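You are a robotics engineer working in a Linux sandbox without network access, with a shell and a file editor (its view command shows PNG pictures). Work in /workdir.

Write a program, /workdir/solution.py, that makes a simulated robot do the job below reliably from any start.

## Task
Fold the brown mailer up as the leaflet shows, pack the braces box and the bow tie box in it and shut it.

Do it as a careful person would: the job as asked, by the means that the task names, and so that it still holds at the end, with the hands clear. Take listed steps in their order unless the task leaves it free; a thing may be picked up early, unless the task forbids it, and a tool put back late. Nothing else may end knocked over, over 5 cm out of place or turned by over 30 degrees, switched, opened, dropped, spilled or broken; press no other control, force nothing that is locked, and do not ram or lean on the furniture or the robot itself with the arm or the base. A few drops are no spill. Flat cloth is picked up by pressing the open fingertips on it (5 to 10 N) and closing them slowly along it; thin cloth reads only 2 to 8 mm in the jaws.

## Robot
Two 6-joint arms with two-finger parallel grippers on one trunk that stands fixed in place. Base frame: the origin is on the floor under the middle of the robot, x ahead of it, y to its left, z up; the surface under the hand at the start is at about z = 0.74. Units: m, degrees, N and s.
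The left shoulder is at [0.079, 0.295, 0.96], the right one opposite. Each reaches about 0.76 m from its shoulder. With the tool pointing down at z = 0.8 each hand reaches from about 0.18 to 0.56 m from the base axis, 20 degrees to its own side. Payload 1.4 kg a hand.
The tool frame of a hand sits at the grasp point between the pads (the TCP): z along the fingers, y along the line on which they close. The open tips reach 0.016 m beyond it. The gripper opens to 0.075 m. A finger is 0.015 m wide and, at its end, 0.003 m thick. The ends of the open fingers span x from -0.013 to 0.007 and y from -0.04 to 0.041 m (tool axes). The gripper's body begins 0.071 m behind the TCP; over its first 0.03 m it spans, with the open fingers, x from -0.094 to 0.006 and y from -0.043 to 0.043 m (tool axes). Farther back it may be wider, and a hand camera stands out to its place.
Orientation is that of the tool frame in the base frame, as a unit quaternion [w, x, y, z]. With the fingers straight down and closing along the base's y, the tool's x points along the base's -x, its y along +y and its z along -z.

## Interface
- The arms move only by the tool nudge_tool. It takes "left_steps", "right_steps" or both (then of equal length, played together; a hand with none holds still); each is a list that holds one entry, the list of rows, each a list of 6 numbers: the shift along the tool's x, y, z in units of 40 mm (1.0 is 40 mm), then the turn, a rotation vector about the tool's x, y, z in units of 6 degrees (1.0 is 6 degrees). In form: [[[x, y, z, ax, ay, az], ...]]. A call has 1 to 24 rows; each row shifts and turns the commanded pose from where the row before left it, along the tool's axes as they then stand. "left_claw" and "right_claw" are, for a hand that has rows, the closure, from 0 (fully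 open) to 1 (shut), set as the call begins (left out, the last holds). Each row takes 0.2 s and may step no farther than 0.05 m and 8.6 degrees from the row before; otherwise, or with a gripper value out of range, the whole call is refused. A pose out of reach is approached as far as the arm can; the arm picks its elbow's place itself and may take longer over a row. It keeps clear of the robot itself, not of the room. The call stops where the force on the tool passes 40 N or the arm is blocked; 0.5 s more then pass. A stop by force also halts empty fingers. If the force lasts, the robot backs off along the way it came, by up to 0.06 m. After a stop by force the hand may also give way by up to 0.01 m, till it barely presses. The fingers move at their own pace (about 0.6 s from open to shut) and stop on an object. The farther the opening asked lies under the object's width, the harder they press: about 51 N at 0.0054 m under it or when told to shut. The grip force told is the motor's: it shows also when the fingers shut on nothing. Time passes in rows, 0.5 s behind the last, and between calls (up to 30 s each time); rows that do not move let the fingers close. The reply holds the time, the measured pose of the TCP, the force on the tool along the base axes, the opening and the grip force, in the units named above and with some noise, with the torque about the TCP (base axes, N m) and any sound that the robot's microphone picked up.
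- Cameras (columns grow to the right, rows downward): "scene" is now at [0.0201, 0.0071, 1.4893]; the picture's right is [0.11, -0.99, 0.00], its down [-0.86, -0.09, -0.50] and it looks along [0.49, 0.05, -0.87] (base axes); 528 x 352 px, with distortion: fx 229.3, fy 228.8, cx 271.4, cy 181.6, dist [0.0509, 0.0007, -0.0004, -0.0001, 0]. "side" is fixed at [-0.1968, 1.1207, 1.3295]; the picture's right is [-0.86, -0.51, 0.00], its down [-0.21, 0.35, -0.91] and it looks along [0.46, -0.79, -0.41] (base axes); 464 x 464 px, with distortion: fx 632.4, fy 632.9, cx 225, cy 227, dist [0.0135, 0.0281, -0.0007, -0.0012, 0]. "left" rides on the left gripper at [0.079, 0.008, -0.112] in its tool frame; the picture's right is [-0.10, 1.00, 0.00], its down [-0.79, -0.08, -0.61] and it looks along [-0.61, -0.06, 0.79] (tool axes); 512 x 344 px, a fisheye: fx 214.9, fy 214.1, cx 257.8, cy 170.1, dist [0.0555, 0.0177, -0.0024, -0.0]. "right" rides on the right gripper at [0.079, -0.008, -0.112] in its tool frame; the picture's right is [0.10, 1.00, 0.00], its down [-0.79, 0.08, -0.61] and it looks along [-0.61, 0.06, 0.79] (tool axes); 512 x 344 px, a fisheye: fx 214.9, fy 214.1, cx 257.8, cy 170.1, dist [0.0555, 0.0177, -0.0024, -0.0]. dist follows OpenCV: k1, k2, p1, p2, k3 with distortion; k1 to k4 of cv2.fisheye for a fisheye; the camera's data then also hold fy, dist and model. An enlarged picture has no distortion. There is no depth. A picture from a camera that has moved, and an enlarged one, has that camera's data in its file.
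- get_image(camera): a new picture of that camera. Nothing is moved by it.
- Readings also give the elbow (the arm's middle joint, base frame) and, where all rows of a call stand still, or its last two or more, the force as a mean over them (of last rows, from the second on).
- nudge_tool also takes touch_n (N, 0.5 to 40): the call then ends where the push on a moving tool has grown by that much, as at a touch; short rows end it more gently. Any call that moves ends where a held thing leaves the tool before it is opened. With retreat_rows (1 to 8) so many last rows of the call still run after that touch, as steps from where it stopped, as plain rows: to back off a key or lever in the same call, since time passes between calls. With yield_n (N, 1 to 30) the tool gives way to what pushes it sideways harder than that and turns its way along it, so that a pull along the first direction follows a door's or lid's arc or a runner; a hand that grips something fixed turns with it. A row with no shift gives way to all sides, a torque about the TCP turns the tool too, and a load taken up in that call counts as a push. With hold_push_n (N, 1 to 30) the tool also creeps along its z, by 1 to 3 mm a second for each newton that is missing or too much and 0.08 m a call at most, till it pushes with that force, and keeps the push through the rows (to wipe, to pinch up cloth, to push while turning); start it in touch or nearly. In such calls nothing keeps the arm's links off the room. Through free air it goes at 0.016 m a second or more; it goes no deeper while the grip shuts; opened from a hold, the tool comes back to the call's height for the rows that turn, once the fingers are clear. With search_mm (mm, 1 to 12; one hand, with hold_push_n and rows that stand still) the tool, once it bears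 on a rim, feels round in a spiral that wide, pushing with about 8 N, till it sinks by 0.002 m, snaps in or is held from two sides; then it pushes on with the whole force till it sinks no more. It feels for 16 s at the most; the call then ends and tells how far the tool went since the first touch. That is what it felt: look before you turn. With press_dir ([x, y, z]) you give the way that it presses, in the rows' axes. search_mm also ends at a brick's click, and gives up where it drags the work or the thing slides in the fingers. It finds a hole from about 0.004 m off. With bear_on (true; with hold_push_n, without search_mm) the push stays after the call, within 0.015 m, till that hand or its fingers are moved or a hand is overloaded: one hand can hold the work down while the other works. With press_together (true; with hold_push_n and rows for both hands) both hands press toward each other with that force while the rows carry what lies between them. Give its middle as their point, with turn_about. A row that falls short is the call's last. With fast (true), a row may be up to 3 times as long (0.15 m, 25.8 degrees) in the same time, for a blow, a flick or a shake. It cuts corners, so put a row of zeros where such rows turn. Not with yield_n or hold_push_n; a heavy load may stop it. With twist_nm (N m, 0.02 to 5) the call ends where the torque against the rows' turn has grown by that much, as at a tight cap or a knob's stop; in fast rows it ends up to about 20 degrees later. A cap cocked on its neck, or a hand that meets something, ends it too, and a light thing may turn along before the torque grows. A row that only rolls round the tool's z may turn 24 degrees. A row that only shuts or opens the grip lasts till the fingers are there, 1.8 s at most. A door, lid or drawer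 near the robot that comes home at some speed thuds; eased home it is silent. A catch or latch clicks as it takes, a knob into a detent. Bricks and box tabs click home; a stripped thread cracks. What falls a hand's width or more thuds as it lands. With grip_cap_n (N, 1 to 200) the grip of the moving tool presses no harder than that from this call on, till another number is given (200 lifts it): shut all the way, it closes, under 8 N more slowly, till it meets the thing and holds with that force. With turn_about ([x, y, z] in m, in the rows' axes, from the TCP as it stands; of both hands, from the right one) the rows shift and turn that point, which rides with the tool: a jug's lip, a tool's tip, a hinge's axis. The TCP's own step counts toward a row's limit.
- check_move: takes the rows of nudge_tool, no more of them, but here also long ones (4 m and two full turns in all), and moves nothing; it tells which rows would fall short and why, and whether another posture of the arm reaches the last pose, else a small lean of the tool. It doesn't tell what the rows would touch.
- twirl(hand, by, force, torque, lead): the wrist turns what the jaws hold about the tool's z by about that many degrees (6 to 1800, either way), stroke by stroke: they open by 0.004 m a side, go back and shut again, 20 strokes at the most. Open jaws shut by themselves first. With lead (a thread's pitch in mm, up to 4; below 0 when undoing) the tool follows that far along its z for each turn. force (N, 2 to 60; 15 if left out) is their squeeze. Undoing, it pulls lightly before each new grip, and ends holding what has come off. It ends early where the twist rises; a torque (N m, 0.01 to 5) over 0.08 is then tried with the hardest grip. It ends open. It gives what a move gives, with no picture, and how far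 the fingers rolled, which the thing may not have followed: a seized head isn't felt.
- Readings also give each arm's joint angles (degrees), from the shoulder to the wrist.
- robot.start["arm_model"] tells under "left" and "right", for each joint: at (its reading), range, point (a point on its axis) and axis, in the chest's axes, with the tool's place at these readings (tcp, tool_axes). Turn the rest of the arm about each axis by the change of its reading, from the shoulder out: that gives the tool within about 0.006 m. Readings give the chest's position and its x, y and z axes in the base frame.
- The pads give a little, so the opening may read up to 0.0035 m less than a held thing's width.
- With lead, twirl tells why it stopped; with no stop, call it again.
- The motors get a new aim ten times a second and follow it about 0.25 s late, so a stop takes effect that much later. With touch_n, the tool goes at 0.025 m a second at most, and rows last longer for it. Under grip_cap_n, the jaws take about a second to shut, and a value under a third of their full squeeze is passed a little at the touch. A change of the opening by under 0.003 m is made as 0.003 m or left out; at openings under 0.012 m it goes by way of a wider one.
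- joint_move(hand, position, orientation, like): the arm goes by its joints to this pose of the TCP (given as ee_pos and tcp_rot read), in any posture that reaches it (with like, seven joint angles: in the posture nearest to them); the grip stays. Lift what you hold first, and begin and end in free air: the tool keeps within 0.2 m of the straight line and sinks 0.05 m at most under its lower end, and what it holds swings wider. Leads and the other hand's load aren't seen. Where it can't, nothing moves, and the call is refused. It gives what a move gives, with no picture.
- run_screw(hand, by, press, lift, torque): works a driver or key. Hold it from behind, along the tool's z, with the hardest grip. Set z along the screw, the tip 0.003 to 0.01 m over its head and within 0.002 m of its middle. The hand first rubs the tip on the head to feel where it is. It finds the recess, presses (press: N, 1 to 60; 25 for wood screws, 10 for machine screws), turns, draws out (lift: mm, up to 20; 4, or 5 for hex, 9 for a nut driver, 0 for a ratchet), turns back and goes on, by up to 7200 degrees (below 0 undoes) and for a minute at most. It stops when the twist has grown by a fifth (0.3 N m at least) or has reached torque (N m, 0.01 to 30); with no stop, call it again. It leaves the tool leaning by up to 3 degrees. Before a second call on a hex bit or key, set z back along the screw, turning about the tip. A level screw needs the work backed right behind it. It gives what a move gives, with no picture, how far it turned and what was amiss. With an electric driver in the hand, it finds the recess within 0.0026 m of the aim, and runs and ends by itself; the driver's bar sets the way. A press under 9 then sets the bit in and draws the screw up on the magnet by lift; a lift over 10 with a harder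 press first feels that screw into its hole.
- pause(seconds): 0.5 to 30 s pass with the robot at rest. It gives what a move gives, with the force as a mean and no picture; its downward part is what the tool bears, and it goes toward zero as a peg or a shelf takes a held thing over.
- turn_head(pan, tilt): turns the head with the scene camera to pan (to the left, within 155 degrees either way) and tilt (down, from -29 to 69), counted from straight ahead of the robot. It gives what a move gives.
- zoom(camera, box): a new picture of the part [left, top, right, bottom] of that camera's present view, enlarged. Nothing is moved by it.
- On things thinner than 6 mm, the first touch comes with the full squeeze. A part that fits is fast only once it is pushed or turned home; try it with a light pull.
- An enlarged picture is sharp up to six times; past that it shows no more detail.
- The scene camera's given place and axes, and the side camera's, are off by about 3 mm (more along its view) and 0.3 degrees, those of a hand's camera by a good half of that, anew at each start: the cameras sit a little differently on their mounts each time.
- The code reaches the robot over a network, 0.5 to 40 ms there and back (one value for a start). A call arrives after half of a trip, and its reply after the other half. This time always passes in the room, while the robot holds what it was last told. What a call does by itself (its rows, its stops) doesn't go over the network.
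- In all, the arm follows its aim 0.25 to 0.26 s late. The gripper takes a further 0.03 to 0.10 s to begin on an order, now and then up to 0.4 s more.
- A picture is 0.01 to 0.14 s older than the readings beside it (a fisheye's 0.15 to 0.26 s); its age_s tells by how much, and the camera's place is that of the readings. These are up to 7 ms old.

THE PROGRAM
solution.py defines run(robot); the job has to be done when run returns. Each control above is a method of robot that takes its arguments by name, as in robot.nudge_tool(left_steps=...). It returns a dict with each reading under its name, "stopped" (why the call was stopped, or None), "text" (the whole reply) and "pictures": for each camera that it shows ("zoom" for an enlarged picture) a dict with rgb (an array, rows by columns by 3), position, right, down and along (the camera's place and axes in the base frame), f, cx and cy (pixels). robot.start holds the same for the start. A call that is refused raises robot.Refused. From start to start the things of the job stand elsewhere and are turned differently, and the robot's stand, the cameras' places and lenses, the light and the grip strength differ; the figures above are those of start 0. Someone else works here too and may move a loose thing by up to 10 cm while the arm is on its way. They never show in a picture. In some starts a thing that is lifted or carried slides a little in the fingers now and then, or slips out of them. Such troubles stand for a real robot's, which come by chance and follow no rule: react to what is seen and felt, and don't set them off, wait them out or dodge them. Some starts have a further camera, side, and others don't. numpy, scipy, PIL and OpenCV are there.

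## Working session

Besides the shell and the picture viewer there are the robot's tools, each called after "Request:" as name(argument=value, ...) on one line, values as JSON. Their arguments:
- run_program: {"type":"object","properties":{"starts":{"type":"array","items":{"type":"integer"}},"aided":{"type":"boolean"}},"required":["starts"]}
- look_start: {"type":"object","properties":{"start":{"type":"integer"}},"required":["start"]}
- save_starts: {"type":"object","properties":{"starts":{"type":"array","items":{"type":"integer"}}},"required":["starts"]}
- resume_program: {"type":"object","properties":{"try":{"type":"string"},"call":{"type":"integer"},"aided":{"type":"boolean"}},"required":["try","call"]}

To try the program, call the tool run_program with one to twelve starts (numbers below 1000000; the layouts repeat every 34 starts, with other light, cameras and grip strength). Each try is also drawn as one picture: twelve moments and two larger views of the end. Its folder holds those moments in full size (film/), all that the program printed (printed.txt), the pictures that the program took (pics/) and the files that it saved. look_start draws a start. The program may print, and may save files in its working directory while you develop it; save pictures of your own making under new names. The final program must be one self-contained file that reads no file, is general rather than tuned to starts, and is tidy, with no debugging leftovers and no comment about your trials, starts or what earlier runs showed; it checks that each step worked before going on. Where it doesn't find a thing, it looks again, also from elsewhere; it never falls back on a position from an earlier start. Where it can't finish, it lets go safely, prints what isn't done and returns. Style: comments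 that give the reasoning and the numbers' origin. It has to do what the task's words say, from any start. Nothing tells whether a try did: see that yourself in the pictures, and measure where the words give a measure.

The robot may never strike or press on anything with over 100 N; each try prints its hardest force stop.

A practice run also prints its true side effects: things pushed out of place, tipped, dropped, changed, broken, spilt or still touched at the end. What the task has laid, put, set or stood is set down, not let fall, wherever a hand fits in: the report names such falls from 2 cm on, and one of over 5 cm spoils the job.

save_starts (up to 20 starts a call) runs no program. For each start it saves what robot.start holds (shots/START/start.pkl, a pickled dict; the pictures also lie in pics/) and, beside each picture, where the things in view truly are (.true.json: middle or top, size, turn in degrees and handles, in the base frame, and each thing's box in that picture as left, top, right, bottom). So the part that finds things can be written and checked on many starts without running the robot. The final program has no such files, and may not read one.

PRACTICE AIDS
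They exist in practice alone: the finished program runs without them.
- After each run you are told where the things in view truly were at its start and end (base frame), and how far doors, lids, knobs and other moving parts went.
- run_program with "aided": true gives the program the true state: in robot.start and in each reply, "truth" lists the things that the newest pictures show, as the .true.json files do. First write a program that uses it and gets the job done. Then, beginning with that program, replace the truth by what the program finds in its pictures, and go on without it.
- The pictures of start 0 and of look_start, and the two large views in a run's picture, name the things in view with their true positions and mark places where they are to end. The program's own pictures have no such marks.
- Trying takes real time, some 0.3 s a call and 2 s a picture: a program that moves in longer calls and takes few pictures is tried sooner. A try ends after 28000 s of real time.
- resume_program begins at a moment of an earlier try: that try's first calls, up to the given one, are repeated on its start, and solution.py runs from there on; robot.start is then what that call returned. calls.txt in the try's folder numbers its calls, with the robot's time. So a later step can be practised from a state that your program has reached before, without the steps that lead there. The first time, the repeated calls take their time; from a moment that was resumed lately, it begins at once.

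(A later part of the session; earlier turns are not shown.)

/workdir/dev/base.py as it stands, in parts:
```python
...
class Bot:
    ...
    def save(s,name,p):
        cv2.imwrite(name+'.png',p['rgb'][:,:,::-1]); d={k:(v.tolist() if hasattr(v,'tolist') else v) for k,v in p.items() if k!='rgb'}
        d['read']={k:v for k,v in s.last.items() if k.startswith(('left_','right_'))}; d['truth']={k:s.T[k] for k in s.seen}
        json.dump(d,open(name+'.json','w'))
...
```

Request:
run_program(starts=[111,109,112,114], aided=true)

```text
start 111: the program ran to its end; ended at 980 s after 651 calls; force stops 2, the hardest at 42 N; side effects: none; picture: runs/135_start111/film.png
truly, at the start (base frame, m): brown mailer middle [0.349, 0.031, 0.741], turned 38.0 degrees; braces box middle [0.332, -0.346, 0.749], turned -149.0 degrees; brown mailer inside top [0.347, 0.034, 0.743], turned 38.0 degrees; bow tie box middle [0.368, 0.365, 0.749], turned -71.0 degrees; brown mailer left front ear middle [0.312, -0.107, 0.741], turned to -0.0 degrees (shut 90.0, open 0.0); brown mailer left outer wall middle [0.252, -0.045, 0.741], turned to -0.0 degrees (shut 90.0, open 0.0); brown mailer left wall top middle [0.225, -0.066, 0.741], turned to 0.0 degrees (shut 90.0, open 0.0); brown mailer left inner wall middle [0.199, -0.087, 0.741], turned to 0.0 degrees (shut 90.0, open 0.0); brown mailer front wall middle [0.403, -0.037, 0.741], turned to 0.0 degrees (shut 90.0, open 0.0); brown mailer left back ear middle [0.206, 0.027, 0.741], turned to 0.0 degrees (shut 90.0, open 0.0); brown mailer back wall middle [0.295, 0.1, 0.741], turned to -0.0 degrees (shut 90.0, open 0.0); brown mailer lid middle [0.242, 0.167, 0.741], turned to -0.0 degrees (shut 90.0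, open 0.0); brown mailer right lid wing middle [0.324, 0.232, 0.741], turned to 0.0 degrees (shut 90.0, open 0.0); brown mailer right back ear middle [0.386, 0.17, 0.741], turned to 0.0 degrees (shut 90.0, open 0.0); brown mailer tuck flap middle [0.192, 0.231, 0.741], turned to -0.0 degrees (shut 90.0, open 0.0); brown mailer right front ear middle [0.492, 0.035, 0.741], turned to -0.0 degrees (shut 90.0, open 0.0)
truly, at the end (base frame, m): brown mailer middle [0.379, 0.007, 0.741], turned -90.0 degrees; braces box middle [0.38, 0.008, 0.752], turned -91.0 degrees; brown mailer inside top [0.383, 0.007, 0.743], turned -90.0 degrees; bow tie box middle [0.379, 0.01, 0.77], turned 90.0 degrees; brown mailer left wall top middle [0.38, 0.097, 0.803], turned to 83.7 degrees (shut 90.0, open 0.0); brown mailer right wall top middle [0.379, -0.083, 0.803], turned to 89.0 degrees (shut 90.0, open 0.0); brown mailer left front ear middle [0.348, 0.097, 0.771], turned to 89.5 degrees (shut 90.0, open 0.0); brown mailer left outer wall middle [0.38, 0.1, 0.772], turned to 89.6 degrees (shut 90.0, open 0.0); brown mailer left inner wall middle [0.38, 0.093, 0.773], turned to 95.6 degrees (shut 90.0, open 0.0); brown mailer left lid wing middle [0.38, 0.088, 0.778], turned to 92.7 degrees (shut 90.0, open 0.0); brown mailer right front ear middle [0.347, -0.083, 0.771], turned to 89.5 degrees (shut 90.0, open 0.0); brown mailer right outer wall middle [0.379, -0.087, 0.772], turned to 89.5 degrees (shut 90.0, open 0.0); brown mailer left back ear middle [0.411, 0.097, 0.77], turned to 89.5 degrees (shut 90.0, open 0.0); brown mailer right inner wall middle [0.379, -0.08, 0.773], turned to 90.4 degrees (shut 90.0, open 0.0); brown mailer right lid wing middle [0.38, -0.074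, 0.778], turned to 93.8 degrees (shut 90.0, open 0.0); brown mailer right back ear middle [0.41, -0.083, 0.77], turned to 89.5 degrees (shut 90.0, open 0.0)
truly, parts that move: brown mailer left front ear turns from 90 (shut) to 0 (open) degrees: -0 at the start, -15.2 to 144 on the way, 89.5 at the end; brown mailer left outer wall turns from 90 (shut) to 0 (open) degrees: -0 at the start, -0 to 90.4 on the way, 89.6 at the end; brown mailer left wall top turns from 90 (shut) to 0 (open) degrees: 0 at the start, 0 to 98.6 on the way, 83.7 at the end; brown mailer left inner wall turns from 90 (shut) to 0 (open) degrees: 0 at the start, 0 to 109.6 on the way, 95.6 at the end; brown mailer front wall turns from 90 (shut) to 0 (open) degrees: 0 at the start, 0 to 144.9 on the way, 89.2 at the end; brown mailer left back ear turns from 90 (shut) to 0 (open) degrees: 0 at the start, -46.1 to 137 on the way, 89.5 at the end; brown mailer back wall turns from 90 (shut) to 0 (open) degrees: -0 at the start, -0.2 to 153.2 on the way, 91.2 at the end; brown mailer lid turns from 90 (shut) to 0 (open) degrees: -0 at the start, -74 to 91.2 on the way, 91.2 at the end
100 _run_module_as_main>_run_code><module>>place_blank>slide | stopped in row 11 (left hand): the force on the tool passed its limit  [[0, -1, 14], [-2, -1, 1]] [[0.345, 0.24, 0.758], [0.4, -0.095, 0.763]]
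112 _run_module_as_main>_run_code><module>>place_blank>slide | stopped in row 13 (left hand): the force on the tool passed its limit  [[0, 0, 12], [-2, -1, 1]] [[0.363, 0.233, 0.758], [0.39, -0.102, 0.763]]
The mailer is folded, packed and shut.

start 109: the program ran to its end; ended at 966 s after 634 calls; force stops 0; side effects: none; picture: runs/135_start109/film.png
truly, at the start (base frame, m): brown mailer middle [0.461, 0.136, 0.741], turned -14.0 degrees; braces box middle [0.438, -0.329, 0.749], turned -13.0 degrees; brown mailer inside top [0.462, 0.14, 0.743], turned -14.0 degrees; bow tie box middle [0.294, 0.398, 0.749], turned 36.0 degrees; brown mailer left lid wing middle [0.4, 0.329, 0.741], turned to 0.0 degrees (shut 90.0, open 0.0); brown mailer left back ear middle [0.37, 0.246, 0.741], turned to 0.0 degrees (shut 90.0, open 0.0); brown mailer left wall top middle [0.308, 0.173, 0.741], turned to 0.0 degrees (shut 90.0, open 0.0); brown mailer left outer wall middle [0.341, 0.165, 0.741], turned to -0.0 degrees (shut 90.0, open 0.0); brown mailer left inner wall middle [0.276, 0.181, 0.741], turned to 0.0 degrees (shut 90.0, open 0.0); brown mailer lid middle [0.502, 0.304, 0.741], turned to -0.0 degrees (shut 90.0, open 0.0); brown mailer back wall middle [0.482, 0.221, 0.741], turned to -0.0 degrees (shut 90.0, open 0.0); brown mailer tuck flap middle [0.521, 0.383, 0.741], turned to -0.0 degrees (shut 90.0, open 0.0); brown mailer left front ear middle [0.33, 0.079, 0.741], turned to -0.0 degrees (shut 90.0, open 0.0); brown mailer right lid wing middle [0.603, 0.28, 0.741], turned to 0.0 degrees (shut 90.0, open 0.0); brown mailer right back ear middle [0.593, 0.192, 0.741], turned to 0.0 degrees (shut 90.0, open 0.0); brown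 mailer front wall middle [0.441, 0.052, 0.741], turned to 0.0 degrees (shut 90.0, open 0.0)
truly, at the end (base frame, m): brown mailer middle [0.388, -0.002, 0.741], turned -90.0 degrees; braces box middle [0.388, -0.005, 0.752], turned 91.0 degrees; brown mailer inside top [0.392, -0.002, 0.743], turned -90.0 degrees; bow tie box middle [0.388, -0.005, 0.77], turned -90.0 degrees; brown mailer left wall top middle [0.388, 0.088, 0.803], turned to 89.2 degrees (shut 90.0, open 0.0); brown mailer right wall top middle [0.389, -0.092, 0.803], turned to 88.6 degrees (shut 90.0, open 0.0); brown mailer left front ear middle [0.356, 0.088, 0.771], turned to 89.5 degrees (shut 90.0, open 0.0); brown mailer left outer wall middle [0.388, 0.092, 0.772], turned to 89.5 degrees (shut 90.0, open 0.0); brown mailer right front ear middle [0.357, -0.092, 0.771], turned to 89.5 degrees (shut 90.0, open 0.0); brown mailer left inner wall middle [0.388, 0.085, 0.773], turned to 90.2 degrees (shut 90.0, open 0.0); brown mailer right outer wall middle [0.389, -0.095, 0.772], turned to 89.5 degrees (shut 90.0, open 0.0); brown mailer left lid wing middle [0.388, 0.079, 0.778], turned to 94.4 degrees (shut 90.0, open 0.0); brown mailer left back ear middle [0.419, 0.089, 0.77], turned to 89.5 degrees (shut 90.0, open 0.0); brown mailer right inner wall middle [0.389, -0.088, 0.773], turned to 90.7 degrees (shut 90.0, open 0.0); brown mailer right lid wing middle [0.39, -0.083, 0.778], turned to 91.5 degrees (shut 90.0, open 0.0); brown mailer right back ear middle [0.42, -0.092, 0.77], turned to 89.5 degrees (shut 90.0, open 0.0)
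truly, parts that move: brown mailer left lid wing turns from 90 (shut) to 0 (open) degrees: 0 at the start, 0 to 159.7 on the way, 94.4 at the end; brown mailer left back ear turns from 90 (shut) to 0 (open) degrees: 0 at the start, -51.4 to 139.8 on the way, 89.5 at the end; brown mailer left wall top turns from 90 (shut) to 0 (open) degrees: 0 at the start, 0 to 98.7 on the way, 89.2 at the end; brown mailer left outer wall turns from 90 (shut) to 0 (open) degrees: -0 at the start, -0.1 to 90.4 on the way, 89.5 at the end; brown mailer left inner wall turns from 90 (shut) to 0 (open) degrees: 0 at the start, -0.1 to 109 on the way, 90.2 at the end; brown mailer lid turns from 90 (shut) to 0 (open) degrees: -0 at the start, -75.3 to 91.2 on the way, 91.2 at the end; brown mailer back wall turns from 90 (shut) to 0 (open) degrees: -0 at the start, -0.2 to 154.8 on the way, 91.2 at the end; brown mailer tuck flap turns from 90 (shut) to 0 (open) degrees: -0 at the start, -0 to 144.3 on the way, 88.4 at the end
632 _run_code><module>>achieve>fold_side>lock_side | stopped in row 1 (right hand): the held thing left the tool; the comma [[-1, -1, -2], [0, 1, 0]] [[0.309, 0.444, 1.023], [0.396, -0.074, 0.783]]
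634 _run_code><module>>achieve>fold_side>lock_side | stopped in row 1 (right hand): the held thing left the tool; the comma [[0, 0, 0], [0, 1, 0]] [[0.309, 0.444, 1.023], [0.395, -0.077, 0.782]]
732 _run_code><module>>achieve>fold_side>lock_side | stopped in row 1 (left hand): the held thing left the tool; the comman [[2, -2, 0], [-1, 0, -1]] [[0.397, 0.07, 0.795], [0.304, -0.443, 1.018]]
The mailer is folded, packed and shut.

start 112: the program ran to its end; ended at 1156 s after 753 calls; force stops 2, the hardest at 42 N; side effects: none; picture: runs/135_start112/film.png
truly, at the start (base frame, m): brown mailer middle [0.464, 0.006, 0.741], turned -58.0 degrees; braces box middle [0.47, -0.401, 0.749], turned 28.0 degrees; brown mailer inside top [0.468, 0.008, 0.743], turned -58.0 degrees; bow tie box middle [0.655, 0.305, 0.749], turned 65.0 degrees; brown mailer front wall middle [0.391, -0.039, 0.741], turned to 0.0 degrees (shut 90.0, open 0.0); brown mailer right front ear middle [0.452, -0.136, 0.741], turned to -0.0 degrees (shut 90.0, open 0.0); brown mailer left front ear middle [0.331, 0.059, 0.741], turned to -0.0 degrees (shut 90.0, open 0.0); brown mailer right outer wall middle [0.53, -0.099, 0.741], turned to -0.0 degrees (shut 90.0, open 0.0); brown mailer right wall top middle [0.548, -0.128, 0.741], turned to 0.0 degrees (shut 90.0, open 0.0); brown mailer right inner wall middle [0.565, -0.156, 0.741], turned to 0.0 degrees (shut 90.0, open 0.0); brown mailer left outer wall middle [0.399, 0.112, 0.741], turned to -0.0 degrees (shut 90.0, open 0.0); brown mailer left inner wall middle [0.363, 0.169, 0.741], turned to 0.0 degrees (shut 90.0, open 0.0); brown mailer left wall top middle [0.381, 0.14, 0.741], turned to 0.0 degrees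 (shut 90.0, open 0.0); brown mailer back wall middle [0.538, 0.052, 0.741], turned to -0.0 degrees (shut 90.0, open 0.0); brown mailer right back ear middle [0.598, -0.046, 0.741], turned to 0.0 degrees (shut 90.0, open 0.0); brown mailer left back ear middle [0.476, 0.149, 0.741], turned to 0.0 degrees (shut 90.0, open 0.0)
truly, at the end (base frame, m): brown mailer middle [0.371, 0.004, 0.741], turned -91.0 degrees; braces box middle [0.37, -0.001, 0.752], turned 89.0 degrees; brown mailer inside top [0.375, 0.004, 0.743], turned -91.0 degrees; bow tie box middle [0.368, 0.002, 0.77], turned -91.0 degrees; brown mailer left wall top middle [0.372, 0.094, 0.803], turned to 86.9 degrees (shut 90.0, open 0.0); brown mailer right wall top middle [0.369, -0.087, 0.803], turned to 89.6 degrees (shut 90.0, open 0.0); brown mailer left front ear middle [0.341, 0.094, 0.771], turned to 89.5 degrees (shut 90.0, open 0.0); brown mailer left outer wall middle [0.372, 0.097, 0.772], turned to 89.6 degrees (shut 90.0, open 0.0); brown mailer left lid wing middle [0.369, 0.084, 0.79], turned to 94.5 degrees (shut 90.0, open 0.0); brown mailer left inner wall middle [0.372, 0.09, 0.773], turned to 92.4 degrees (shut 90.0, open 0.0); brown mailer right front ear middle [0.337, -0.086, 0.771], turned to 89.5 degrees (shut 90.0, open 0.0); brown mailer right outer wall middle [0.369, -0.09, 0.772], turned to 89.5 degrees (shut 90.0, open 0.0); brown mailer left back ear middle [0.403, 0.093, 0.77], turned to 89.5 degrees (shut 90.0, open 0.0); brown mailer right lid wing middle [0.366, -0.077, 0.79], turned to 93.8 degrees (shut 90.0, open 0.0); brown mailer right inner wall middle [0.369, -0.083, 0.773], turned to 89.7 degrees (shut 90.0, open 0.0); brown mailer right back ear middle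 [0.4, -0.087, 0.77], turned to 89.5 degrees (shut 90.0, open 0.0)
truly, parts that move: brown mailer front wall turns from 90 (shut) to 0 (open) degrees: 0 at the start, -0.1 to 147.3 on the way, 89.3 at the end; brown mailer right front ear turns from 90 (shut) to 0 (open) degrees: -0 at the start, -28.8 to 151.9 on the way, 89.5 at the end; brown mailer left front ear turns from 90 (shut) to 0 (open) degrees: -0 at the start, -22.4 to 149 on the way, 89.5 at the end; brown mailer right outer wall turns from 90 (shut) to 0 (open) degrees: -0 at the start, -0.3 to 90.4 on the way, 89.5 at the end; brown mailer right wall top turns from 90 (shut) to 0 (open) degrees: 0 at the start, 0 to 98 on the way, 89.6 at the end; brown mailer right inner wall turns from 90 (shut) to 0 (open) degrees: 0 at the start, -0.3 to 110.3 on the way, 89.7 at the end; brown mailer left outer wall turns from 90 (shut) to 0 (open) degrees: -0 at the start, -0.1 to 90.4 on the way, 89.6 at the end; brown mailer left inner wall turns from 90 (shut) to 0 (open) degrees: 0 at the start, 0 to 109.9 on the way, 92.4 at the end
388 _run_code><module>>bend>achieve>fold_front | stopped in row 8 (left hand): the force on the tool passed its limit a [[0, 0, 3], [1, -1, 3]] [[0.394, 0.078, 0.775], [0.457, -0.027, 0.743]]
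674 _run_code><module>>achieve>fold_side>lock_side | stopped in row 1 (right hand): the held thing left the tool; the comma [[0, 0, 0], [0, 2, 0]] [[0.29, 0.431, 1.014], [0.382, -0.096, 0.762]]
685 <module>>achieve>fold_side>lock_side>press | stopped in row 1 (right hand): the force on the tool passed its limit  [[2, 0, 1], [-2, -1, 2]] [[0.289, 0.431, 1.014], [0.387, -0.099, 0.752]]
765 _run_code><module>>achieve>fold_side>lock_side | stopped in row 1 (left hand): the held thing left the tool; the comman [[1, -2, 0], [-1, 1, -1]] [[0.382, 0.084, 0.777], [0.285, -0.426, 1.01]]
Could not shut the lid: it did not hold in 4 tries.

start 114: the program ran to its end; ended at 965 s after 637 calls; force stops 0; side effects: none; picture: runs/135_start114/film.png
truly, at the start (base frame, m): brown mailer middle [0.405, 0.04, 0.741], turned -155.0 degrees; braces box middle [0.371, -0.371, 0.749], turned 172.0 degrees; brown mailer inside top [0.406, 0.036, 0.743], turned -155.0 degrees; bow tie box middle [0.373, 0.372, 0.749], turned 50.0 degrees; brown mailer front wall middle [0.369, 0.119, 0.741], turned to 0.0 degrees (shut 90.0, open 0.0); brown mailer left front ear middle [0.474, 0.166, 0.741], turned to -0.0 degrees (shut 90.0, open 0.0); brown mailer right front ear middle [0.265, 0.07, 0.741], turned to -0.0 degrees (shut 90.0, open 0.0); brown mailer right inner wall middle [0.231, -0.039, 0.741], turned to 0.0 degrees (shut 90.0, open 0.0); brown mailer right wall top middle [0.261, -0.026, 0.741], turned to 0.0 degrees (shut 90.0, open 0.0); brown mailer right outer wall middle [0.292, -0.012, 0.741], turned to -0.0 degrees (shut 90.0, open 0.0); brown mailer right back ear middle [0.336, -0.086, 0.741], turned to 0.0 degrees (shut 90.0, open 0.0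); brown mailer left outer wall middle [0.518, 0.092, 0.741], turned to -0.0 degrees (shut 90.0, open 0.0); brown mailer right lid wing middle [0.382, -0.161, 0.741], turned to 0.0 degrees (shut 90.0, open 0.0); brown mailer left wall top middle [0.548, 0.106, 0.741], turned to 0.0 degrees (shut 90.0, open 0.0); brown mailer left inner wall middle [0.579, 0.119, 0.741], turned to 0.0 degrees (shut 90.0, open 0.0); brown mailer back wall middle [0.441, -0.039, 0.741], turned to -0.0 degrees (shut 90.0, open 0.0)
truly, at the end (base frame, m): brown mailer middle [0.374, -0.008, 0.741], turned -93.0 degrees; braces box middle [0.373, -0.01, 0.752], turned -94.0 degrees; brown mailer inside top [0.378, -0.008, 0.743], turned -93.0 degrees; bow tie box middle [0.373, -0.004, 0.77], turned -94.0 degrees; brown mailer right wall top middle [0.369, -0.098, 0.803], turned to 88.0 degrees (shut 90.0, open 0.0); brown mailer left wall top middle [0.379, 0.083, 0.802], turned to 91.1 degrees (shut 90.0, open 0.0); brown mailer left front ear middle [0.347, 0.084, 0.771], turned to 89.5 degrees (shut 90.0, open 0.0); brown mailer right front ear middle [0.337, -0.096, 0.771], turned to 89.5 degrees (shut 90.0, open 0.0); brown mailer right outer wall middle [0.368, -0.101, 0.772], turned to 89.5 degrees (shut 90.0, open 0.0); brown mailer left outer wall middle [0.379, 0.086, 0.772], turned to 89.6 degrees (shut 90.0, open 0.0); brown mailer right inner wall middle [0.369, -0.094, 0.773], turned to 91.3 degrees (shut 90.0, open 0.0); brown mailer left inner wall middle [0.379, 0.079, 0.772], turned to 88.3 degrees (shut 90.0, open 0.0); brown mailer left lid wing middle [0.379, 0.073, 0.778], turned to 92.2 degrees (shut 90.0, open 0.0); brown mailer right lid wing middle [0.37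, -0.088, 0.778], turned to 93.0 degrees (shut 90.0, open 0.0); brown mailer right back ear middle [0.399, -0.099, 0.77], turned to 89.5 degrees (shut 90.0, open 0.0); brown mailer left back ear middle [0.41, 0.081, 0.77], turned to 89.5 degrees (shut 90.0, open 0.0)
truly, parts that move: brown mailer front wall turns from 90 (shut) to 0 (open) degrees: 0 at the start, 0 to 145.5 on the way, 89.2 at the end; brown mailer left front ear turns from 90 (shut) to 0 (open) degrees: -0 at the start, -17.3 to 147 on the way, 89.5 at the end; brown mailer right front ear turns from 90 (shut) to 0 (open) degrees: -0 at the start, -24.9 to 146.5 on the way, 89.5 at the end; brown mailer right inner wall turns from 90 (shut) to 0 (open) degrees: 0 at the start, -1.3 to 109.1 on the way, 91.3 at the end; brown mailer right wall top turns from 90 (shut) to 0 (open) degrees: 0 at the start, 0 to 97.9 on the way, 88 at the end; brown mailer right outer wall turns from 90 (shut) to 0 (open) degrees: -0 at the start, -0.2 to 90.4 on the way, 89.5 at the end; brown mailer right back ear turns from 90 (shut) to 0 (open) degrees: 0 at the start, -50.9 to 139.5 on the way, 89.5 at the end; brown mailer left outer wall turns from 90 (shut) to 0 (open) degrees: -0 at the start, -0 to 90.4 on the way, 89.6 at the end
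716 _run_code><module>>achieve>fold_side>lock_side | stopped in row 1 (left hand): the held thing left the tool; the comman [[0, -2, -2], [0, 0, -1]] [[0.402, 0.07, 0.79], [0.29, -0.435, 1.012]]
The mailer is folded, packed and shut.
```

```bash
cd /workdir && cp cand_134.py solution.py && sed -n 1677,1902p cand_134.py; tail -n 135 runs/135_start112/calls.txt | awk '{printf "%s:%s:%s  ", $1,$2,substr($4,1,5)} END {print ""}'; ls runs/135_start112/pics | tail -30
```

```text
class Packer(Folder):
    def at_mailer(self, name):
        """The pose of a box in the mailer or against it, or None. One that has slipped may have an end up on a side wall.

        Only its upper half is fitted, as its sides are in the shade. Two thirds or more of that show its colour.
        """
        def lying(x, y, yaw, tilt):
            tilt *= abs(x) + length / 2 > 88  # only a box that reaches a wall can rest on it
            z = STACK[name] * (abs(x) < 90) + length / 2 * abs(sin(tilt))
            return self.box * Pose((x, y, z), rot((0, tilt, 0)) @ rot(yaw * UP))

        length, _, height = GOODS[name]
        top = [np.maximum(goods_shape(name)[0], (-np.inf, -np.inf, height / 2))]
        pose = self.view.fit(name, top, product(range(-140, 141, 20), (-20, 0, 20), [0], (-35, 0, 35)), lying)
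        share = np.average(self.view.looks_like[name], weights=self.view.cover(top, pose) + 1e-9)
        return pose if share > 0.4 and (abs(self.box.inv() * pose.p)[:2] < (150, 60)).all() else None

    def is_packed(self, name):
        """Whether a box lies below the rim and leaves room for the wings (x = 79) and the tuck flap (y = -52)."""
        pose = self.at_mailer(name)
        return pose and (abs(self.box.inv() * pose * goods_shape(name)[0]) < (77, 50, RIM - 5)).all()

    def pick_again(self, name, routes):
        """Like pick, for a box that has slipped at the mailer: it must not be turned round, and the jaws have less room."""
        plan = self.plan_carry(name, routes, turns=[0])
        if not plan:
            raise Stopped(f"the {name} has fallen where no hand can take it")
        hand, grasp, route = plan
        pose = self.goods[name] * grasp
        self.hands.jump(hand, (route[1] * grasp).shifted(60 * UP))  # beside the mailer, since a jump swings wide
        self.go(hand, pose.shifted(80 * UP), gap=GOODS[name][1] + 16)
        if not self.grasp(hand, name, pose):
            raise Stopped(f"the {name} could not be taken up again")
        return plan

    def pack(self, name):
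        """Lays a box in the middle of the mailer.

        It travels low as far as the mailer's side, crosses 18 mm above the rim and 6 mm toward the front, where the
        gripper clears the lid, and is let go only once it bears on its support. The jaws then open by no more than
        they need, for want of room.
        """
        slipped = self.at_mailer(name)
        if not slipped:
            self.bring(on_table(AHEAD["lid"], 0, -90))
        self.goods[name] = slipped or self.locate(name, goods_shape(name))
        x, over, height = (self.box.inv() * self.goods[name].p)[0], RIM + 18, STACK[name]
        stops = [(230 * np.sign(x), -6, 16), (230 * np.sign(x), -6, over), (0, -6, over), (0, 3, over),
                 (0, 3, height + 10), (0, 3, height + 1)]
        routes = [[self.box * Pose(stop, rot((4, 0, 0))) for stop in stops]]
        hand, grasp, route = self.pick_again(name, routes) if slipped else self.pick(name, routes)
        arm, ways = self.arms[hand], [stop * grasp for stop in route]
        way_in = ways[:4] if abs(x) > 90 else []  # one that is inside already only has to be put right
        done = (self.carry(hand, name, arm.aim.shifted(16 * UP), *way_in, step=20)
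                and self.carry(hand, name, ways[4], (ways[5], -2 * UP), step=6))
        if not done:
            self.lower(hand, name)
        self.go(hand, arm.aim, gap=GOODS[name][1] + 7)
        high = arm.aim.shifted((ways[3].p[2] + 20 - arm.aim.p[2]) * UP)
        way_out = ways[2:0:-1] if abs(self.finger_place(hand)[0]) < 150 else []  # from over the mailer, the way it came
        self.go(hand, high, *[way.shifted(20 * UP) for way in way_out], step=15)
        self.rest(hand)

    def fork(self, lid, radius, gap=75, lean=14, push=(0, 0, 0)):
        """The waypoint with the far finger behind the lid, radius from its hinge, and the near one before the tuck flap.

        While the lid leans back farther than the finger, it is the lid's top edge that bears on the finger's flank.
        """
        frame = panel_poses({"back": 89, "lid": lid})["lid"]
        spot = frame * (5, 117.5 + radius, 0)
        if lid < lean:
            spot = frame * (5, 227.2, 0) + (109.7 - radius) * vec(0, sin(lean), -cos(lean))
        pose, push = self.way("right", spot, 15, lean, roll=90, push=push)
        return pose.shifted(self.box.R @ rot((0, 15, 0)) @ rot((lean, 0, 0)) @ (0, -gap / 2, 0)), push

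    def close_lid(self):
        """Shuts the lid with the wings inside the side walls and the tuck flap inside the front wall.

        The 53 mm tuck flap on the 110 mm lid sweeps a circle of 122 mm, which is wider than the mouth. So at 51
        degrees, just before it would land on the front wall, the jaws close and curl it in; they open again once its
        edge is inside, at 71 degrees. The left hand meanwhile presses on the side wall's top. It lies nearly level,
        out of the wing's way, and so bears with a finger's flank: a finger's end could wedge itself in the crease.
        """
        arm = self.arms["right"]
        self.hold("left", (89, -22), 76, 6, roll=0, force=20, height=RIM)
        if self.finger_place("left")[2] < RIM - 16:  # twice what the fingers flex under this force
            raise Stopped("the hand slipped off the side wall")
        pose, push = self.fork(-48, 92)
        self.approach("right", (pose.shifted(self.box.R @ (0, 10, 0)), push), gap=75, back=70, up=35)
        self.go("right", *[self.fork(lid, radius, 75, lean, (0, -2 * cos(lid), -2 * sin(lid))) for lid, radius, lean in
                           ((-26, 85, 12), (0, 85, 8), (15, 88, 2), (30, 88, -2), (44, 84, -2), (51, 68, 3))], step=10)
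        # The flap's edge has only a few mm to spare here, so most of the lag that is read is added to the next aim.
        offset = np.zeros(3)
        for lid, radius, gap, lean in ((51, 67, 58, 4), (51, 66, 44, 6), (57, 66, 44, 12), (64, 66, 44, 19),
                                       (71, 66, 44, 24), (76, 66, 49, 14), (80, 68, 56, 5), (84, 72, 70, -2)):
            pose, push = self.fork(lid, radius, gap, lean, -4 * UP)
            self.go("right", (pose.shifted(offset), push), gap=gap, step=6, turn=4)
            miss = pose * TIP - arm.pose * TIP
            offset[:2] += 0.7 * miss[:2]
        self.release("left")
        self.go("right", self.fork(90, 75, 75, -5, -10 * UP), gap=75, step=6)
        self.folds.update(lid=90, tuck=90)
        self.withdraw("right", back=30, up=70)
        # The flap's friction holds the lid only when it is right home, so it gets a last push near its front edge.
        self.track()
        self.hold("right", (0, -32), 12, 12, force=22, height=RIM)
        self.wait(3)
        self.release("right")

    def is_shut(self):
        """Whether the lid is evenly lit over the whole 113 mm of the mouth, along two strips near its sides.

        Seen from the head, each 10 degrees that it stands open leave a dark band of 10 mm along the front wall.
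        """
        x, y = np.meshgrid(np.r_[-75:-67, 68:76], np.arange(-70.0, 70))
        uv = self.view.project(self.box * np.c_[x.ravel(), y.ravel(), np.full(x.size, RIM)]).reshape(*x.shape, 2)
        light, card = (self.view.sample(image, uv) for image in (self.view.green, self.view.looks_like["mailer"]))
        lit = (card * ramp(light / np.median(light[40:100], 0), 0.7, 0.9)).sum(0).mean()
        return self.folds["lid"] > 30 and lit > 107.5

    # ---- Checking and trying again

    def clear_hands(self):
        """After a mishap: lets go and backs each hand out along its fingers, the one that holds the work down last.

        The moves are short and each may fail, so that a finger that is caught on the card can work itself free.
        """
        for hand in sorted(HANDS, key=lambda h: -self.arms[h].push[2]):
            arm = self.arms[hand]
            if (arm.pose * TIP)[2] < TABLE + 240:  # lower than at rest
                with suppress(Stopped):
                    self.go(hand, arm.aim)
                    if 1 < arm.gap < 60:
                        self.go(hand, arm.aim, gap=arm.gap + 15)
                for _ in range(2):
                    with suppress(Stopped):
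                        self.go(hand, arm.aim * Pose((0, 0, -30)), step=10)
                for _ in range(3):
                    with suppress(Stopped):
                        self.go(hand, arm.aim.shifted(30 * UP))
            self.rest(hand)

    def insist(self, step, *arguments):
        """Repeats a step on the flat blank that checks its own result."""
        for _ in range(TRIES - 1):
            try:
                return step(*arguments)
            except Stopped:
                self.clear_hands()
                self.find_blank()
        return step(*arguments)

    def achieve(self, done, place, creases, step, *arguments):
        """Repeats a step at its working place until it is done; the creases that it moves are measured after each try."""
        for _ in range(TRIES):
            if done():
                return
            try:
                if self.folds.get("tuck", 0) < 45:  # after that the goods are due to be packed
                    self.keep_clear()
                if place:
                    self.bring(on_table(place, 0, -90))
                step(*arguments)
            except Stopped:
                self.clear_hands()
            self.track(*creases)
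        if not done():
            raise Stopped(f"it did not hold in {TRIES} tries")

    def bend(self, crease, least, place, others, step, *arguments):
        """Repeats a step until the crease is measured at this angle or more."""
        try:
            self.achieve(lambda: self.folds.get(crease, 0) >= least, place, [crease, *others], step, *arguments)
        except Stopped:
            if self.folds.get(crease, 0) < 0.9 * least:  # the later folds pull in one that stays a few degrees short
                raise

    def steps(self):
        """The whole job, as (aim, method, its arguments).

        Each least angle is what its fold should leave, less the 5 to 8 degrees by which the head may misjudge it.
        """
        yield "find the blank and the goods", self.survey
        yield "calibrate the arms", self.insist, self.calibrate
        for name in GOODS:
            yield f"clear the {name} from the working place", self.insist, self.park, name
        yield "slide the blank to the working place", self.insist, self.place_blank
        # The errors change with posture, so a second series is taken where the work is done.
        yield "calibrate the arms there", self.insist, self.calibrate

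        near, far = self.work_place(AHEAD["back"]).p[0], self.work_place().p[0]
        yield "lift a side flap's edge", self.bend, "right wall top", 18, None, [], self.cock_side, "right"
        yield "start the front wall", self.bend, "front", 17, far, [], self.start_wall, "front"
        yield "start the back wall", self.bend, "back", 17, near, ["right wall top"], self.start_wall, "back"
        ears = {wall: [f"{hand} {wall} ear" for hand in HANDS] for wall in ("front", "back")}
        yield "raise the back wall", self.bend, "back", 84, near, ["lid", *ears["back"]], self.fold_back
        yield "raise the front wall", self.bend, "front", 78, AHEAD["front"], ears["front"], self.fold_front
        for wall, least in (("front", 78), ("back", 84)):
            for hand, ear in zip(HANDS, ears[wall]):
                yield f"fold the {ear}", self.bend, ear, 76, AHEAD[wall], [wall], self.turn_ear, hand, wall
            yield f"square the {wall} wall", self.bend, wall, least, AHEAD[wall], [], self.square_wall, wall
        for hand, place in (("right", AHEAD["back"]), ("left", AHEAD["side"])):
            creases = [f"{hand} {part}" for part in ("outer wall", "wall top", "inner wall")]
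            yield f"lock the {hand} wall", self.achieve, lambda: hand in self.locked, place, creases, self.fold_side, hand
        place = AHEAD["lid"]
        for hand in ("right", "left"):
            yield f"fold the {hand} wing", self.bend, f"{hand} wing", 86, place, ["lid"], self.fold_wing, hand
        yield "fold the tuck flap", self.bend, "tuck", 76, place, [], self.fold_tuck
        for name in GOODS:
            yield f"pack the {name}", self.achieve, lambda: self.is_packed(name), None, [], self.pack, name
        yield "shut the lid", self.achieve, self.is_shut, place, ["lid"], self.close_lid


def run(robot):
    job = Packer(robot)
    steps = job.steps()
    for aim, step, *arguments in steps:
        try:
            step(*arguments)
        except Exception as trouble:  # whatever went wrong, the hands must not stay on the work
            with suppress(Stopped):
                job.clear_hands()
            rest = ", ".join(later for later, *_ in steps)
            print(f"Could not {aim}: {trouble}." + (f" Not done either: {rest}." if rest else ""))
            return
    print("The mailer is folded, packed and shut.")
619:936.5:get_i  620:938.1:joint  621:939.3:nudge  622:940.3:pause  623:940.4:get_i  624:941.5:nudge  625:943.1:nudge  626:944.8:nudge  627:945.9:pause  628:945.9:get_i  629:951.3:nudge  630:953.2:nudge  631:956.0:nudge  632:957.2:nudge  633:962.4:nudge  634:963.6:joint  635:963.6:zoom  636:965.1:nudge  637:966.3:joint  638:967.5:nudge  639:970.0:nudge  640:971.5:joint  641:973.0:nudge  642:978.2:nudge  643:979.1:nudge  644:980.6:nudge  645:982.1:nudge  646:983.0:nudge  647:984.0:nudge  648:985.1:nudge  649:986.3:nudge  650:987.5:nudge  651:990.2:nudge  652:991.5:joint  653:992.5:nudge  654:995.0:nudge  655:996.6:joint  656:996.6:zoom  657:998.3:nudge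  658:999.9:joint  659:1001.2:nudge  660:1004.0:nudge  661:1007.5:pause  662:1010.3:nudge  663:1011.9:joint  664:1011.9:zoom  665:1013.7:joint  666:1014.8:nudge  667:1017.4:nudge  668:1018.7:nudge  669:1020.2:joint  670:1021.8:nudge  671:1026.9:nudge  672:1027.9:nudge  673:1028.8:nudge  674:1029.8:nudge  675:1030.7:nudge  676:1031.6:nudge  677:1032.8:nudge  678:1033.9:nudge  679:1034.9:nudge  680:1037.7:nudge  681:1039.0:joint  682:1040.0:nudge  683:1042.5:nudge  684:1044.1:joint  685:1044.1:zoom  686:1046.0:nudge  687:1047.7:joint  688:1049.0:nudge  689:1051.8:nudge  690:1055.3:pause  691:1058.0:nudge  692:1059.7:joint  693:1059.7:zoom  694:1061.4:joint  695:1062.6:nudge  696:1065.1:nudge  697:1066.3:nudge  698:1067.7:joint  699:1069.3:nudge  700:1074.5:nudge  701:1075.4:nudge  702:1076.3:nudge  703:1077.3:nudge  704:1078.2:nudge  705:1079.2:nudge  706:1080.3:nudge  707:1081.5:nudge  708:1082.4:nudge  709:1085.2:nudge  710:1086.4:joint  711:1087.4:nudge  712:1089.9:nudge  713:1091.5:joint  714:1091.6:zoom  715:1093.0:nudge  716:1094.6:joint  717:1096.0:nudge  718:1098.7:nudge  719:1102.2:pause  720:1105.0:nudge  721:1106.6:joint  722:1106.7:zoom  723:1108.4:joint  724:1109.6:nudge  725:1112.1:nudge  726:1113.2:nudge  727:1114.7:joint  728:1116.3:nudge  729:1121.4:nudge  730:1122.4:nudge  731:1123.3:nudge  732:1124.3:nudge  733:1125.2:nudge  734:1126.2:nudge  735:1127.3:nudge  736:1128.5:nudge  737:1129.4:nudge  738:1132.1:nudge  739:1133.4:joint  740:1134.3:nudge  741:1136.9:nudge  742:1138.5:joint  743:1138.5:zoom  744:1140.0:nudge  745:1141.6:joint  746:1143.0:nudge  747:1145.7:nudge  748:1149.3:pause  749:1152.0:nudge  750:1153.6:joint  751:1153.7:zoom  752:1155.0:joint  753:1155.7:joint  
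650_right.json
650_right.png
655_right.json
655_right.png
662_zoom.json
662_zoom.png
663_scene.json
663_scene.png
667_left.json
667_left.png
672_left.json
672_left.png
679_zoom.json
679_zoom.png
701_zoom.json
701_zoom.png
709_zoom.json
709_zoom.png
731_zoom.json
731_zoom.png
739_zoom.json
739_zoom.png
760_zoom.json
760_zoom.png
769_zoom.json
769_zoom.png
790_zoom.json
790_zoom.png
799_zoom.json
799_zoom.png
```

View /workdir/runs/135_start112/film.png

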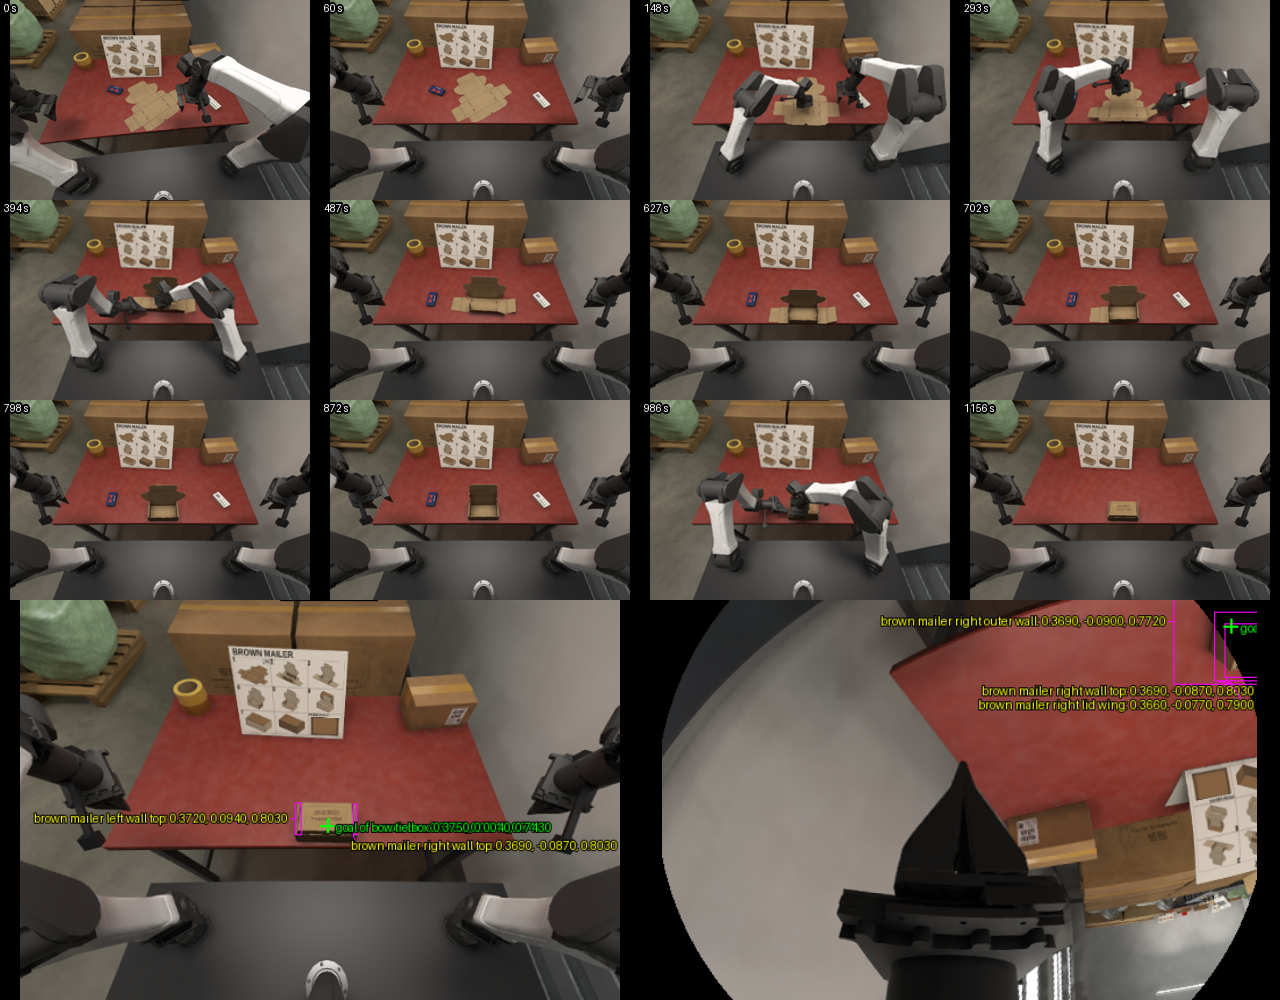

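```bash
cd /workdir && python3 - <<'E'
import glob
from PIL import Image, ImageDraw
ims=[]
for n in (679,701,709,731,739,799):
    im=Image.open(f'runs/135_start112/pics/{n}_zoom.png').convert('RGB'); w,h=im.size
    im=im.crop((int(w*.3),int(h*.2),int(w*.7),int(h*.85))); im=im.resize((500,int(500*im.height/im.width)),Image.LANCZOS).point(lambda v:min(255,int(255*(v/255)**0.65))); ImageDraw.Draw(im).text((4,4),str(n),fill=(255,255,0)); ims.append(im)
w=max(i.width for i in ims);h=max(i.height for i in ims)
M=Image.new('RGB',(w*3,h*2))
for k,i in enumerate(ims): M.paste(i,((k%3)*w,(k//3)*h))
M.save('dev/f112.png'); print(M.size)
E
cat dev/harness.py; cat dev/S; ls runs/135_start112/film; sed -n 112,200p cand_134.py
```

```text
(1500, 1090)
import sys,os,pickle,re,builtins; sys.path[:0]=['/workdir/src','/workdir/dev']
import dbg
from dbg import log,Spy,start_no
from pack import *
def drive(robot,resume=None,until=None,extra=None,tries=1):
    """resume=(try,checkpoint); until: last step; extra: function of the job run after that"""
    r=Spy(robot); builtins.log=log; builtins.R=r
    import pack; pack.TRIES=tries
    if resume:
        n,j=pickle.load(open(f'/workdir/runs/{resume[0]}/ck_{resume[1]}.pkl','rb')); r.n=n; j.hands.robot=r; j.__class__=Packer
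        if not hasattr(j,'locked'): j.locked=set()
        if 'dry' in os.getcwd(): robot.load(j)
    else: j=Packer(r)
    builtins.J=j
    if 'dry' in os.getcwd():
        import drypatch; drypatch.patch(Job)
    if resume: j.track()
    def steps():
        skip=resume and (resume[2] if len(resume)>2 else resume[1])
        for name,*s in plan(j):
            if not skip: yield name,*s
            if name==skip: skip=None
            if name==until: break
        if extra: yield 'extra',extra,j
    for name,f,*a in steps():
        try: f(*a)
        except (Stopped,robot.Refused) as e:
            log('STOPPED',name,e,where_from(e))
            if 'dry' in os.getcwd(): print('STOPPED',name,e,where_from(e))
            return
        for ss,_ in getattr(j,'series',[]):
            for s_ in ss: s_.cam=None
        j.hands.robot=None; w=j.wide; j.wide=slim(w); vw=j.view; j.view=None; pickle.dump((r.n,j),open(f'ck_{name}.pkl','wb')); j.hands.robot=r; j.wide=w; j.view=vw
        log('==',name,'call',r.n,'t',round(r.last.get('time',0)))
def A(*ks): return ' '.join(f"{k}={R.a(k):.1f}" for k in ks if any(dbg.AB.get(n)==k for n in R.T))
def handsnap(hand,name,P,rad):
    if 'dry' in os.getcwd(): return
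    s=J.hand_view(hand); c=s.cam; P=J.box*vec(*P); u,v=c.project(P)[0]; r=rad*c.f[0]/np.linalg.norm(P-c.pose.p); H,W=c.rgb.shape[:2]
    p=R.zoom(camera=hand,box=[float(max(0,u-1.5*r)),float(max(0,v-r)),float(min(W,u+1.5*r)),float(min(H,v+r))])['pictures']['zoom']; cv2.imwrite(name+'.png',p['rgb'][:,:,::-1])
def T(*ks):
    t=R.T.get('brown mailer')
    return (f"[{t['centre'][0]*1000:.0f},{t['centre'][1]*1000:.0f},{t['centre'][2]*1000-741:.0f} y{t['yaw']:.0f} t{t['tilt']}] " if t else '')+' '.join(f"{k}={R.a(k):.0f}" for k in ks if any(dbg.AB.get(n)==k for n in R.T))
def snap(name,cam='side',P=(0,0,50),rad=170):
    if cam=='side' and 'side' not in R.start['pictures']: cam='scene'
    if 'dry' not in os.getcwd(): R.snap(cam,None if cam in HANDS else J.box*vec(*P),rad,name)
builtins.T=T; builtins.A=A; builtins.snap=snap
def cheat(j,off=(7.5,-3)):
    if 'dry' in os.getcwd(): return
    R.get_image(camera='scene'); t=R.T['brown mailer']; j.box=on_table(t['centre'][0]*1000+off[0],t['centre'][1]*1000+off[1],t['yaw'])
builtins.handsnap=handsnap
def DUMP(j,cam,angles={}):
    t=R.T.get('brown mailer')
    ab={n.replace('front wall','front').replace('back wall','back').replace('lid wing','wing').replace('tuck flap','tuck'):(n,k) for n,k in dbg.AB.items()}
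    log('  track',np.r_[j.box.p[:2],j.box.yaw],T(),' '.join(f"{ab[c][1]}={a:.0f}"+(f"/{R.T[ab[c][0]]['now']:.0f}" if ab[c][0] in R.T else '') for c,a in angles.items()))
    if not t: return
    pickle.dump(dict(rgb=cam.rgb,f=cam.f,centre=cam.centre,pose=cam.pose,box=j.box,folds=dict(j.folds),true=t,seen=list(R.seen),
        angles={n.replace('front wall','front').replace('back wall','back').replace('lid wing','wing').replace('tuck flap','tuck'):R.T[n]['now'] for n in R.T if n in dbg.AB},
        goods={n:R.T.get(n) for n in GOODS}),open(f'd_{R.n:03d}.pkl','wb'))
builtins.DUMP=DUMP

def slim(c):
    import copy; c=copy.copy(c); c.green_red=c.blue_red=c.table=c.looks_like=None; return c
import traceback
builtins.where_from=lambda e:[f'{x.name}:{x.lineno}' for x in traceback.extract_tb(e.__traceback__)][1:-1]
NAMES='survey calibrate park1 park2 place recal cock start_front start_back back front ear_left_front ear_right_front sq_front ear_left_back ear_right_back sq_back side_right side_left wing_right wing_left tuck pack1 pack2 close'.split()
def plan(j):
    for n,(_,*s) in zip(NAMES,j.steps()): yield n,*s
def TG(name):
    t,g=R.T.get('brown mailer'),R.T.get(name)
    if not (t and g): return ''
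    B=on_table(1000*t['centre'][0],1000*t['centre'][1],t['yaw'])
    return f"true {B.inv()*(1000*vec(*g['centre']))} yaw {(g['yaw']-t['yaw']+90)%180-90:.0f} tilt {g['tilt']}"
builtins.TG=TG
#!/bin/bash
# usage: S RUN regex  -> matching log lines of each start of that run
cd /workdir; for d in $(ls -d runs/$1_start* | sort -t t -k3 -n); do echo "[${d##*start}] $(grep -E '^==' $d/log.txt | tail -1 | cut -c4-) $(grep -E STOPPED $d/log.txt | cut -c1-200) $(grep -A40 Traceback $d/printed.txt | grep -E 'Error' | tail -1)"; [ -n "$2" ] && grep -E "$2" $d/log.txt | cut -c1-${W:-150}; done
exit 0
00_0s.png
01_60s.png
02_148s.png
03_293s.png
04_394s.png
05_487s.png
06_627s.png
07_702s.png
08_798s.png
09_872s.png
10_986s.png
11_1156s.png
    R = rot(v)
    return Pose(point - R @ np.asarray(point, float), R)


# ---------------------------------------------------------------- The mailer and the goods

# The mailer as measured in pictures of the flat blank. Its frame: the origin lies under the middle of
# the floor, y runs toward the lid, x to the right. For each panel: the panel it hangs on, the way it
# runs from its crease, the crease's distance from the origin, and the outline. Only the right half is
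# listed: a panel that spans the middle gives half its outline, the others have a mirrored twin.
CARD = 3.0  # the card's thickness
RIM = 64.0  # the height of the finished walls: 61 mm on top of the floor
LAYOUT = {
    "floor": (None, None, 0, [(93.3, -56.5), (93.3, 56.5)]),
    "front": ("floor", (0, -1), 56.5, [(89.8, -116.8), (89.8, -56.5)]),
    "back": ("floor", (0, 1), 56.5, [(89.8, 56.5), (89.8, 117.5)]),
    "lid": ("back", (0, 1), 117.5, [(82, 117.5), (82, 227.2)]),
    "tuck": ("lid", (0, 1), 227.2, [(77, 227.2), (77, 258), (74, 269), (66, 277), (55, 280)]),
    "front ear": ("front", (1, 0), 89.8,
                  [(89.8, -114.8), (116, -113), (141, -98.5), (141, -62.5), (137.5, -58.8), (89.8, -58.8)]),
    "back ear": ("back", (1, 0), 89.8,
                 [(89.8, 58.8), (137.5, 58.8), (141, 62.5), (141, 98.5), (116, 113), (89.8, 114.8)]),
    "wing": ("lid", (1, 0), 82, [(82, 119.5), (95, 122), (110, 132), (122, 146), (133, 165), (133, 201), (82, 219)]),
    "outer wall": ("floor", (1, 0), 93.3, [(93.3, -57.7), (154.3, -57.7), (154.3, 57.7), (93.3, 57.7)]),
    "wall top": ("outer wall", (1, 0), 154.3, [(154.3, -54), (161.1, -54), (161.1, 54), (154.3, 54)]),
    "inner wall": ("wall top", (1, 0), 161.1, [(161.1, -54), (218, -50.5), (218, 50.5), (161.1, 54)]),
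}


def build_panels():
    """name -> (parent, a point on the crease, the crease's axis, the outline anticlockwise)."""
    panels = {}
    for name, (parent, way, distance, outline) in LAYOUT.items():
        way, right = vec(*way or (0, 1), 0), np.array(outline, float)
        left = right[::-1] * (-1, 1)
        if way[0] == 0:
            halves = [(name, parent, way, np.vstack([right, left]))]
        else:
            halves = [(f"{hand} {name}", parent if parent in panels else f"{hand} {parent}", w, o)
                      for hand, w, o in (("right", way, right), ("left", -way, left))]
        for key, above, w, o in halves:
            panels[key] = (above, w * distance + UP * CARD / 2, np.cross(w, UP), o)
    return panels


PANELS = build_panels()


def panel_poses(folds):
    """Each panel's displacement from its flat place, for these crease angles (0 where left out)."""
    poses = {None: Pose()}
    for name, (parent, point, axis, _) in PANELS.items():
        poses[name] = poses[parent] * turn_about(point, axis * folds[name]) if folds.get(name) else poses[parent]
    return poses


def on_panel(panel, point, folds):
    """Where a point of the flat blank lies at these crease angles."""
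    return panel_poses(folds)[panel] * point


def slab(outline, thickness):
    """Points round the lower and upper rim of a convex plate, close enough to follow a fisheye's bending."""
    outline = np.asarray(outline, float)
    rim = np.vstack([np.linspace(a, b, int(np.linalg.norm(b - a) / 40) + 1, endpoint=False)
                     for a, b in zip(outline, np.roll(outline, -1, 0))])
    return np.vstack([np.c_[rim, np.full(len(rim), z)] for z in (0, thickness)])


PLATES = {name: slab(panel[3], CARD) for name, panel in PANELS.items()}
CORNERS = {name: np.array([(x, y, z) for z in (0, CARD) for x, y in panel[3]]) for name, panel in PANELS.items()}


def mailer_shape(folds):
    poses = panel_poses(folds)
    return [poses[name] * plate for name, plate in PLATES.items()]


# The two things to pack, with length, width and height as measured in pictures. Side by side they would leave the
# fingers no room, but stacked they are only 36 mm high. The longer one goes in first.
GOODS = {"braces box": (120, 52, 18), "bow tie box": (110, 55, 18)}
STACK = {"braces box": CARD, "bow tie box": CARD + GOODS["braces box"][2]}  # the heights at which they come to lie


def goods_shape(name):
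    length, width, height = GOODS[name]
    return [slab(np.array([(1, 1), (-1, 1), (-1, -1), (1, -1)]) * (length / 2, width / 2), height)]
```

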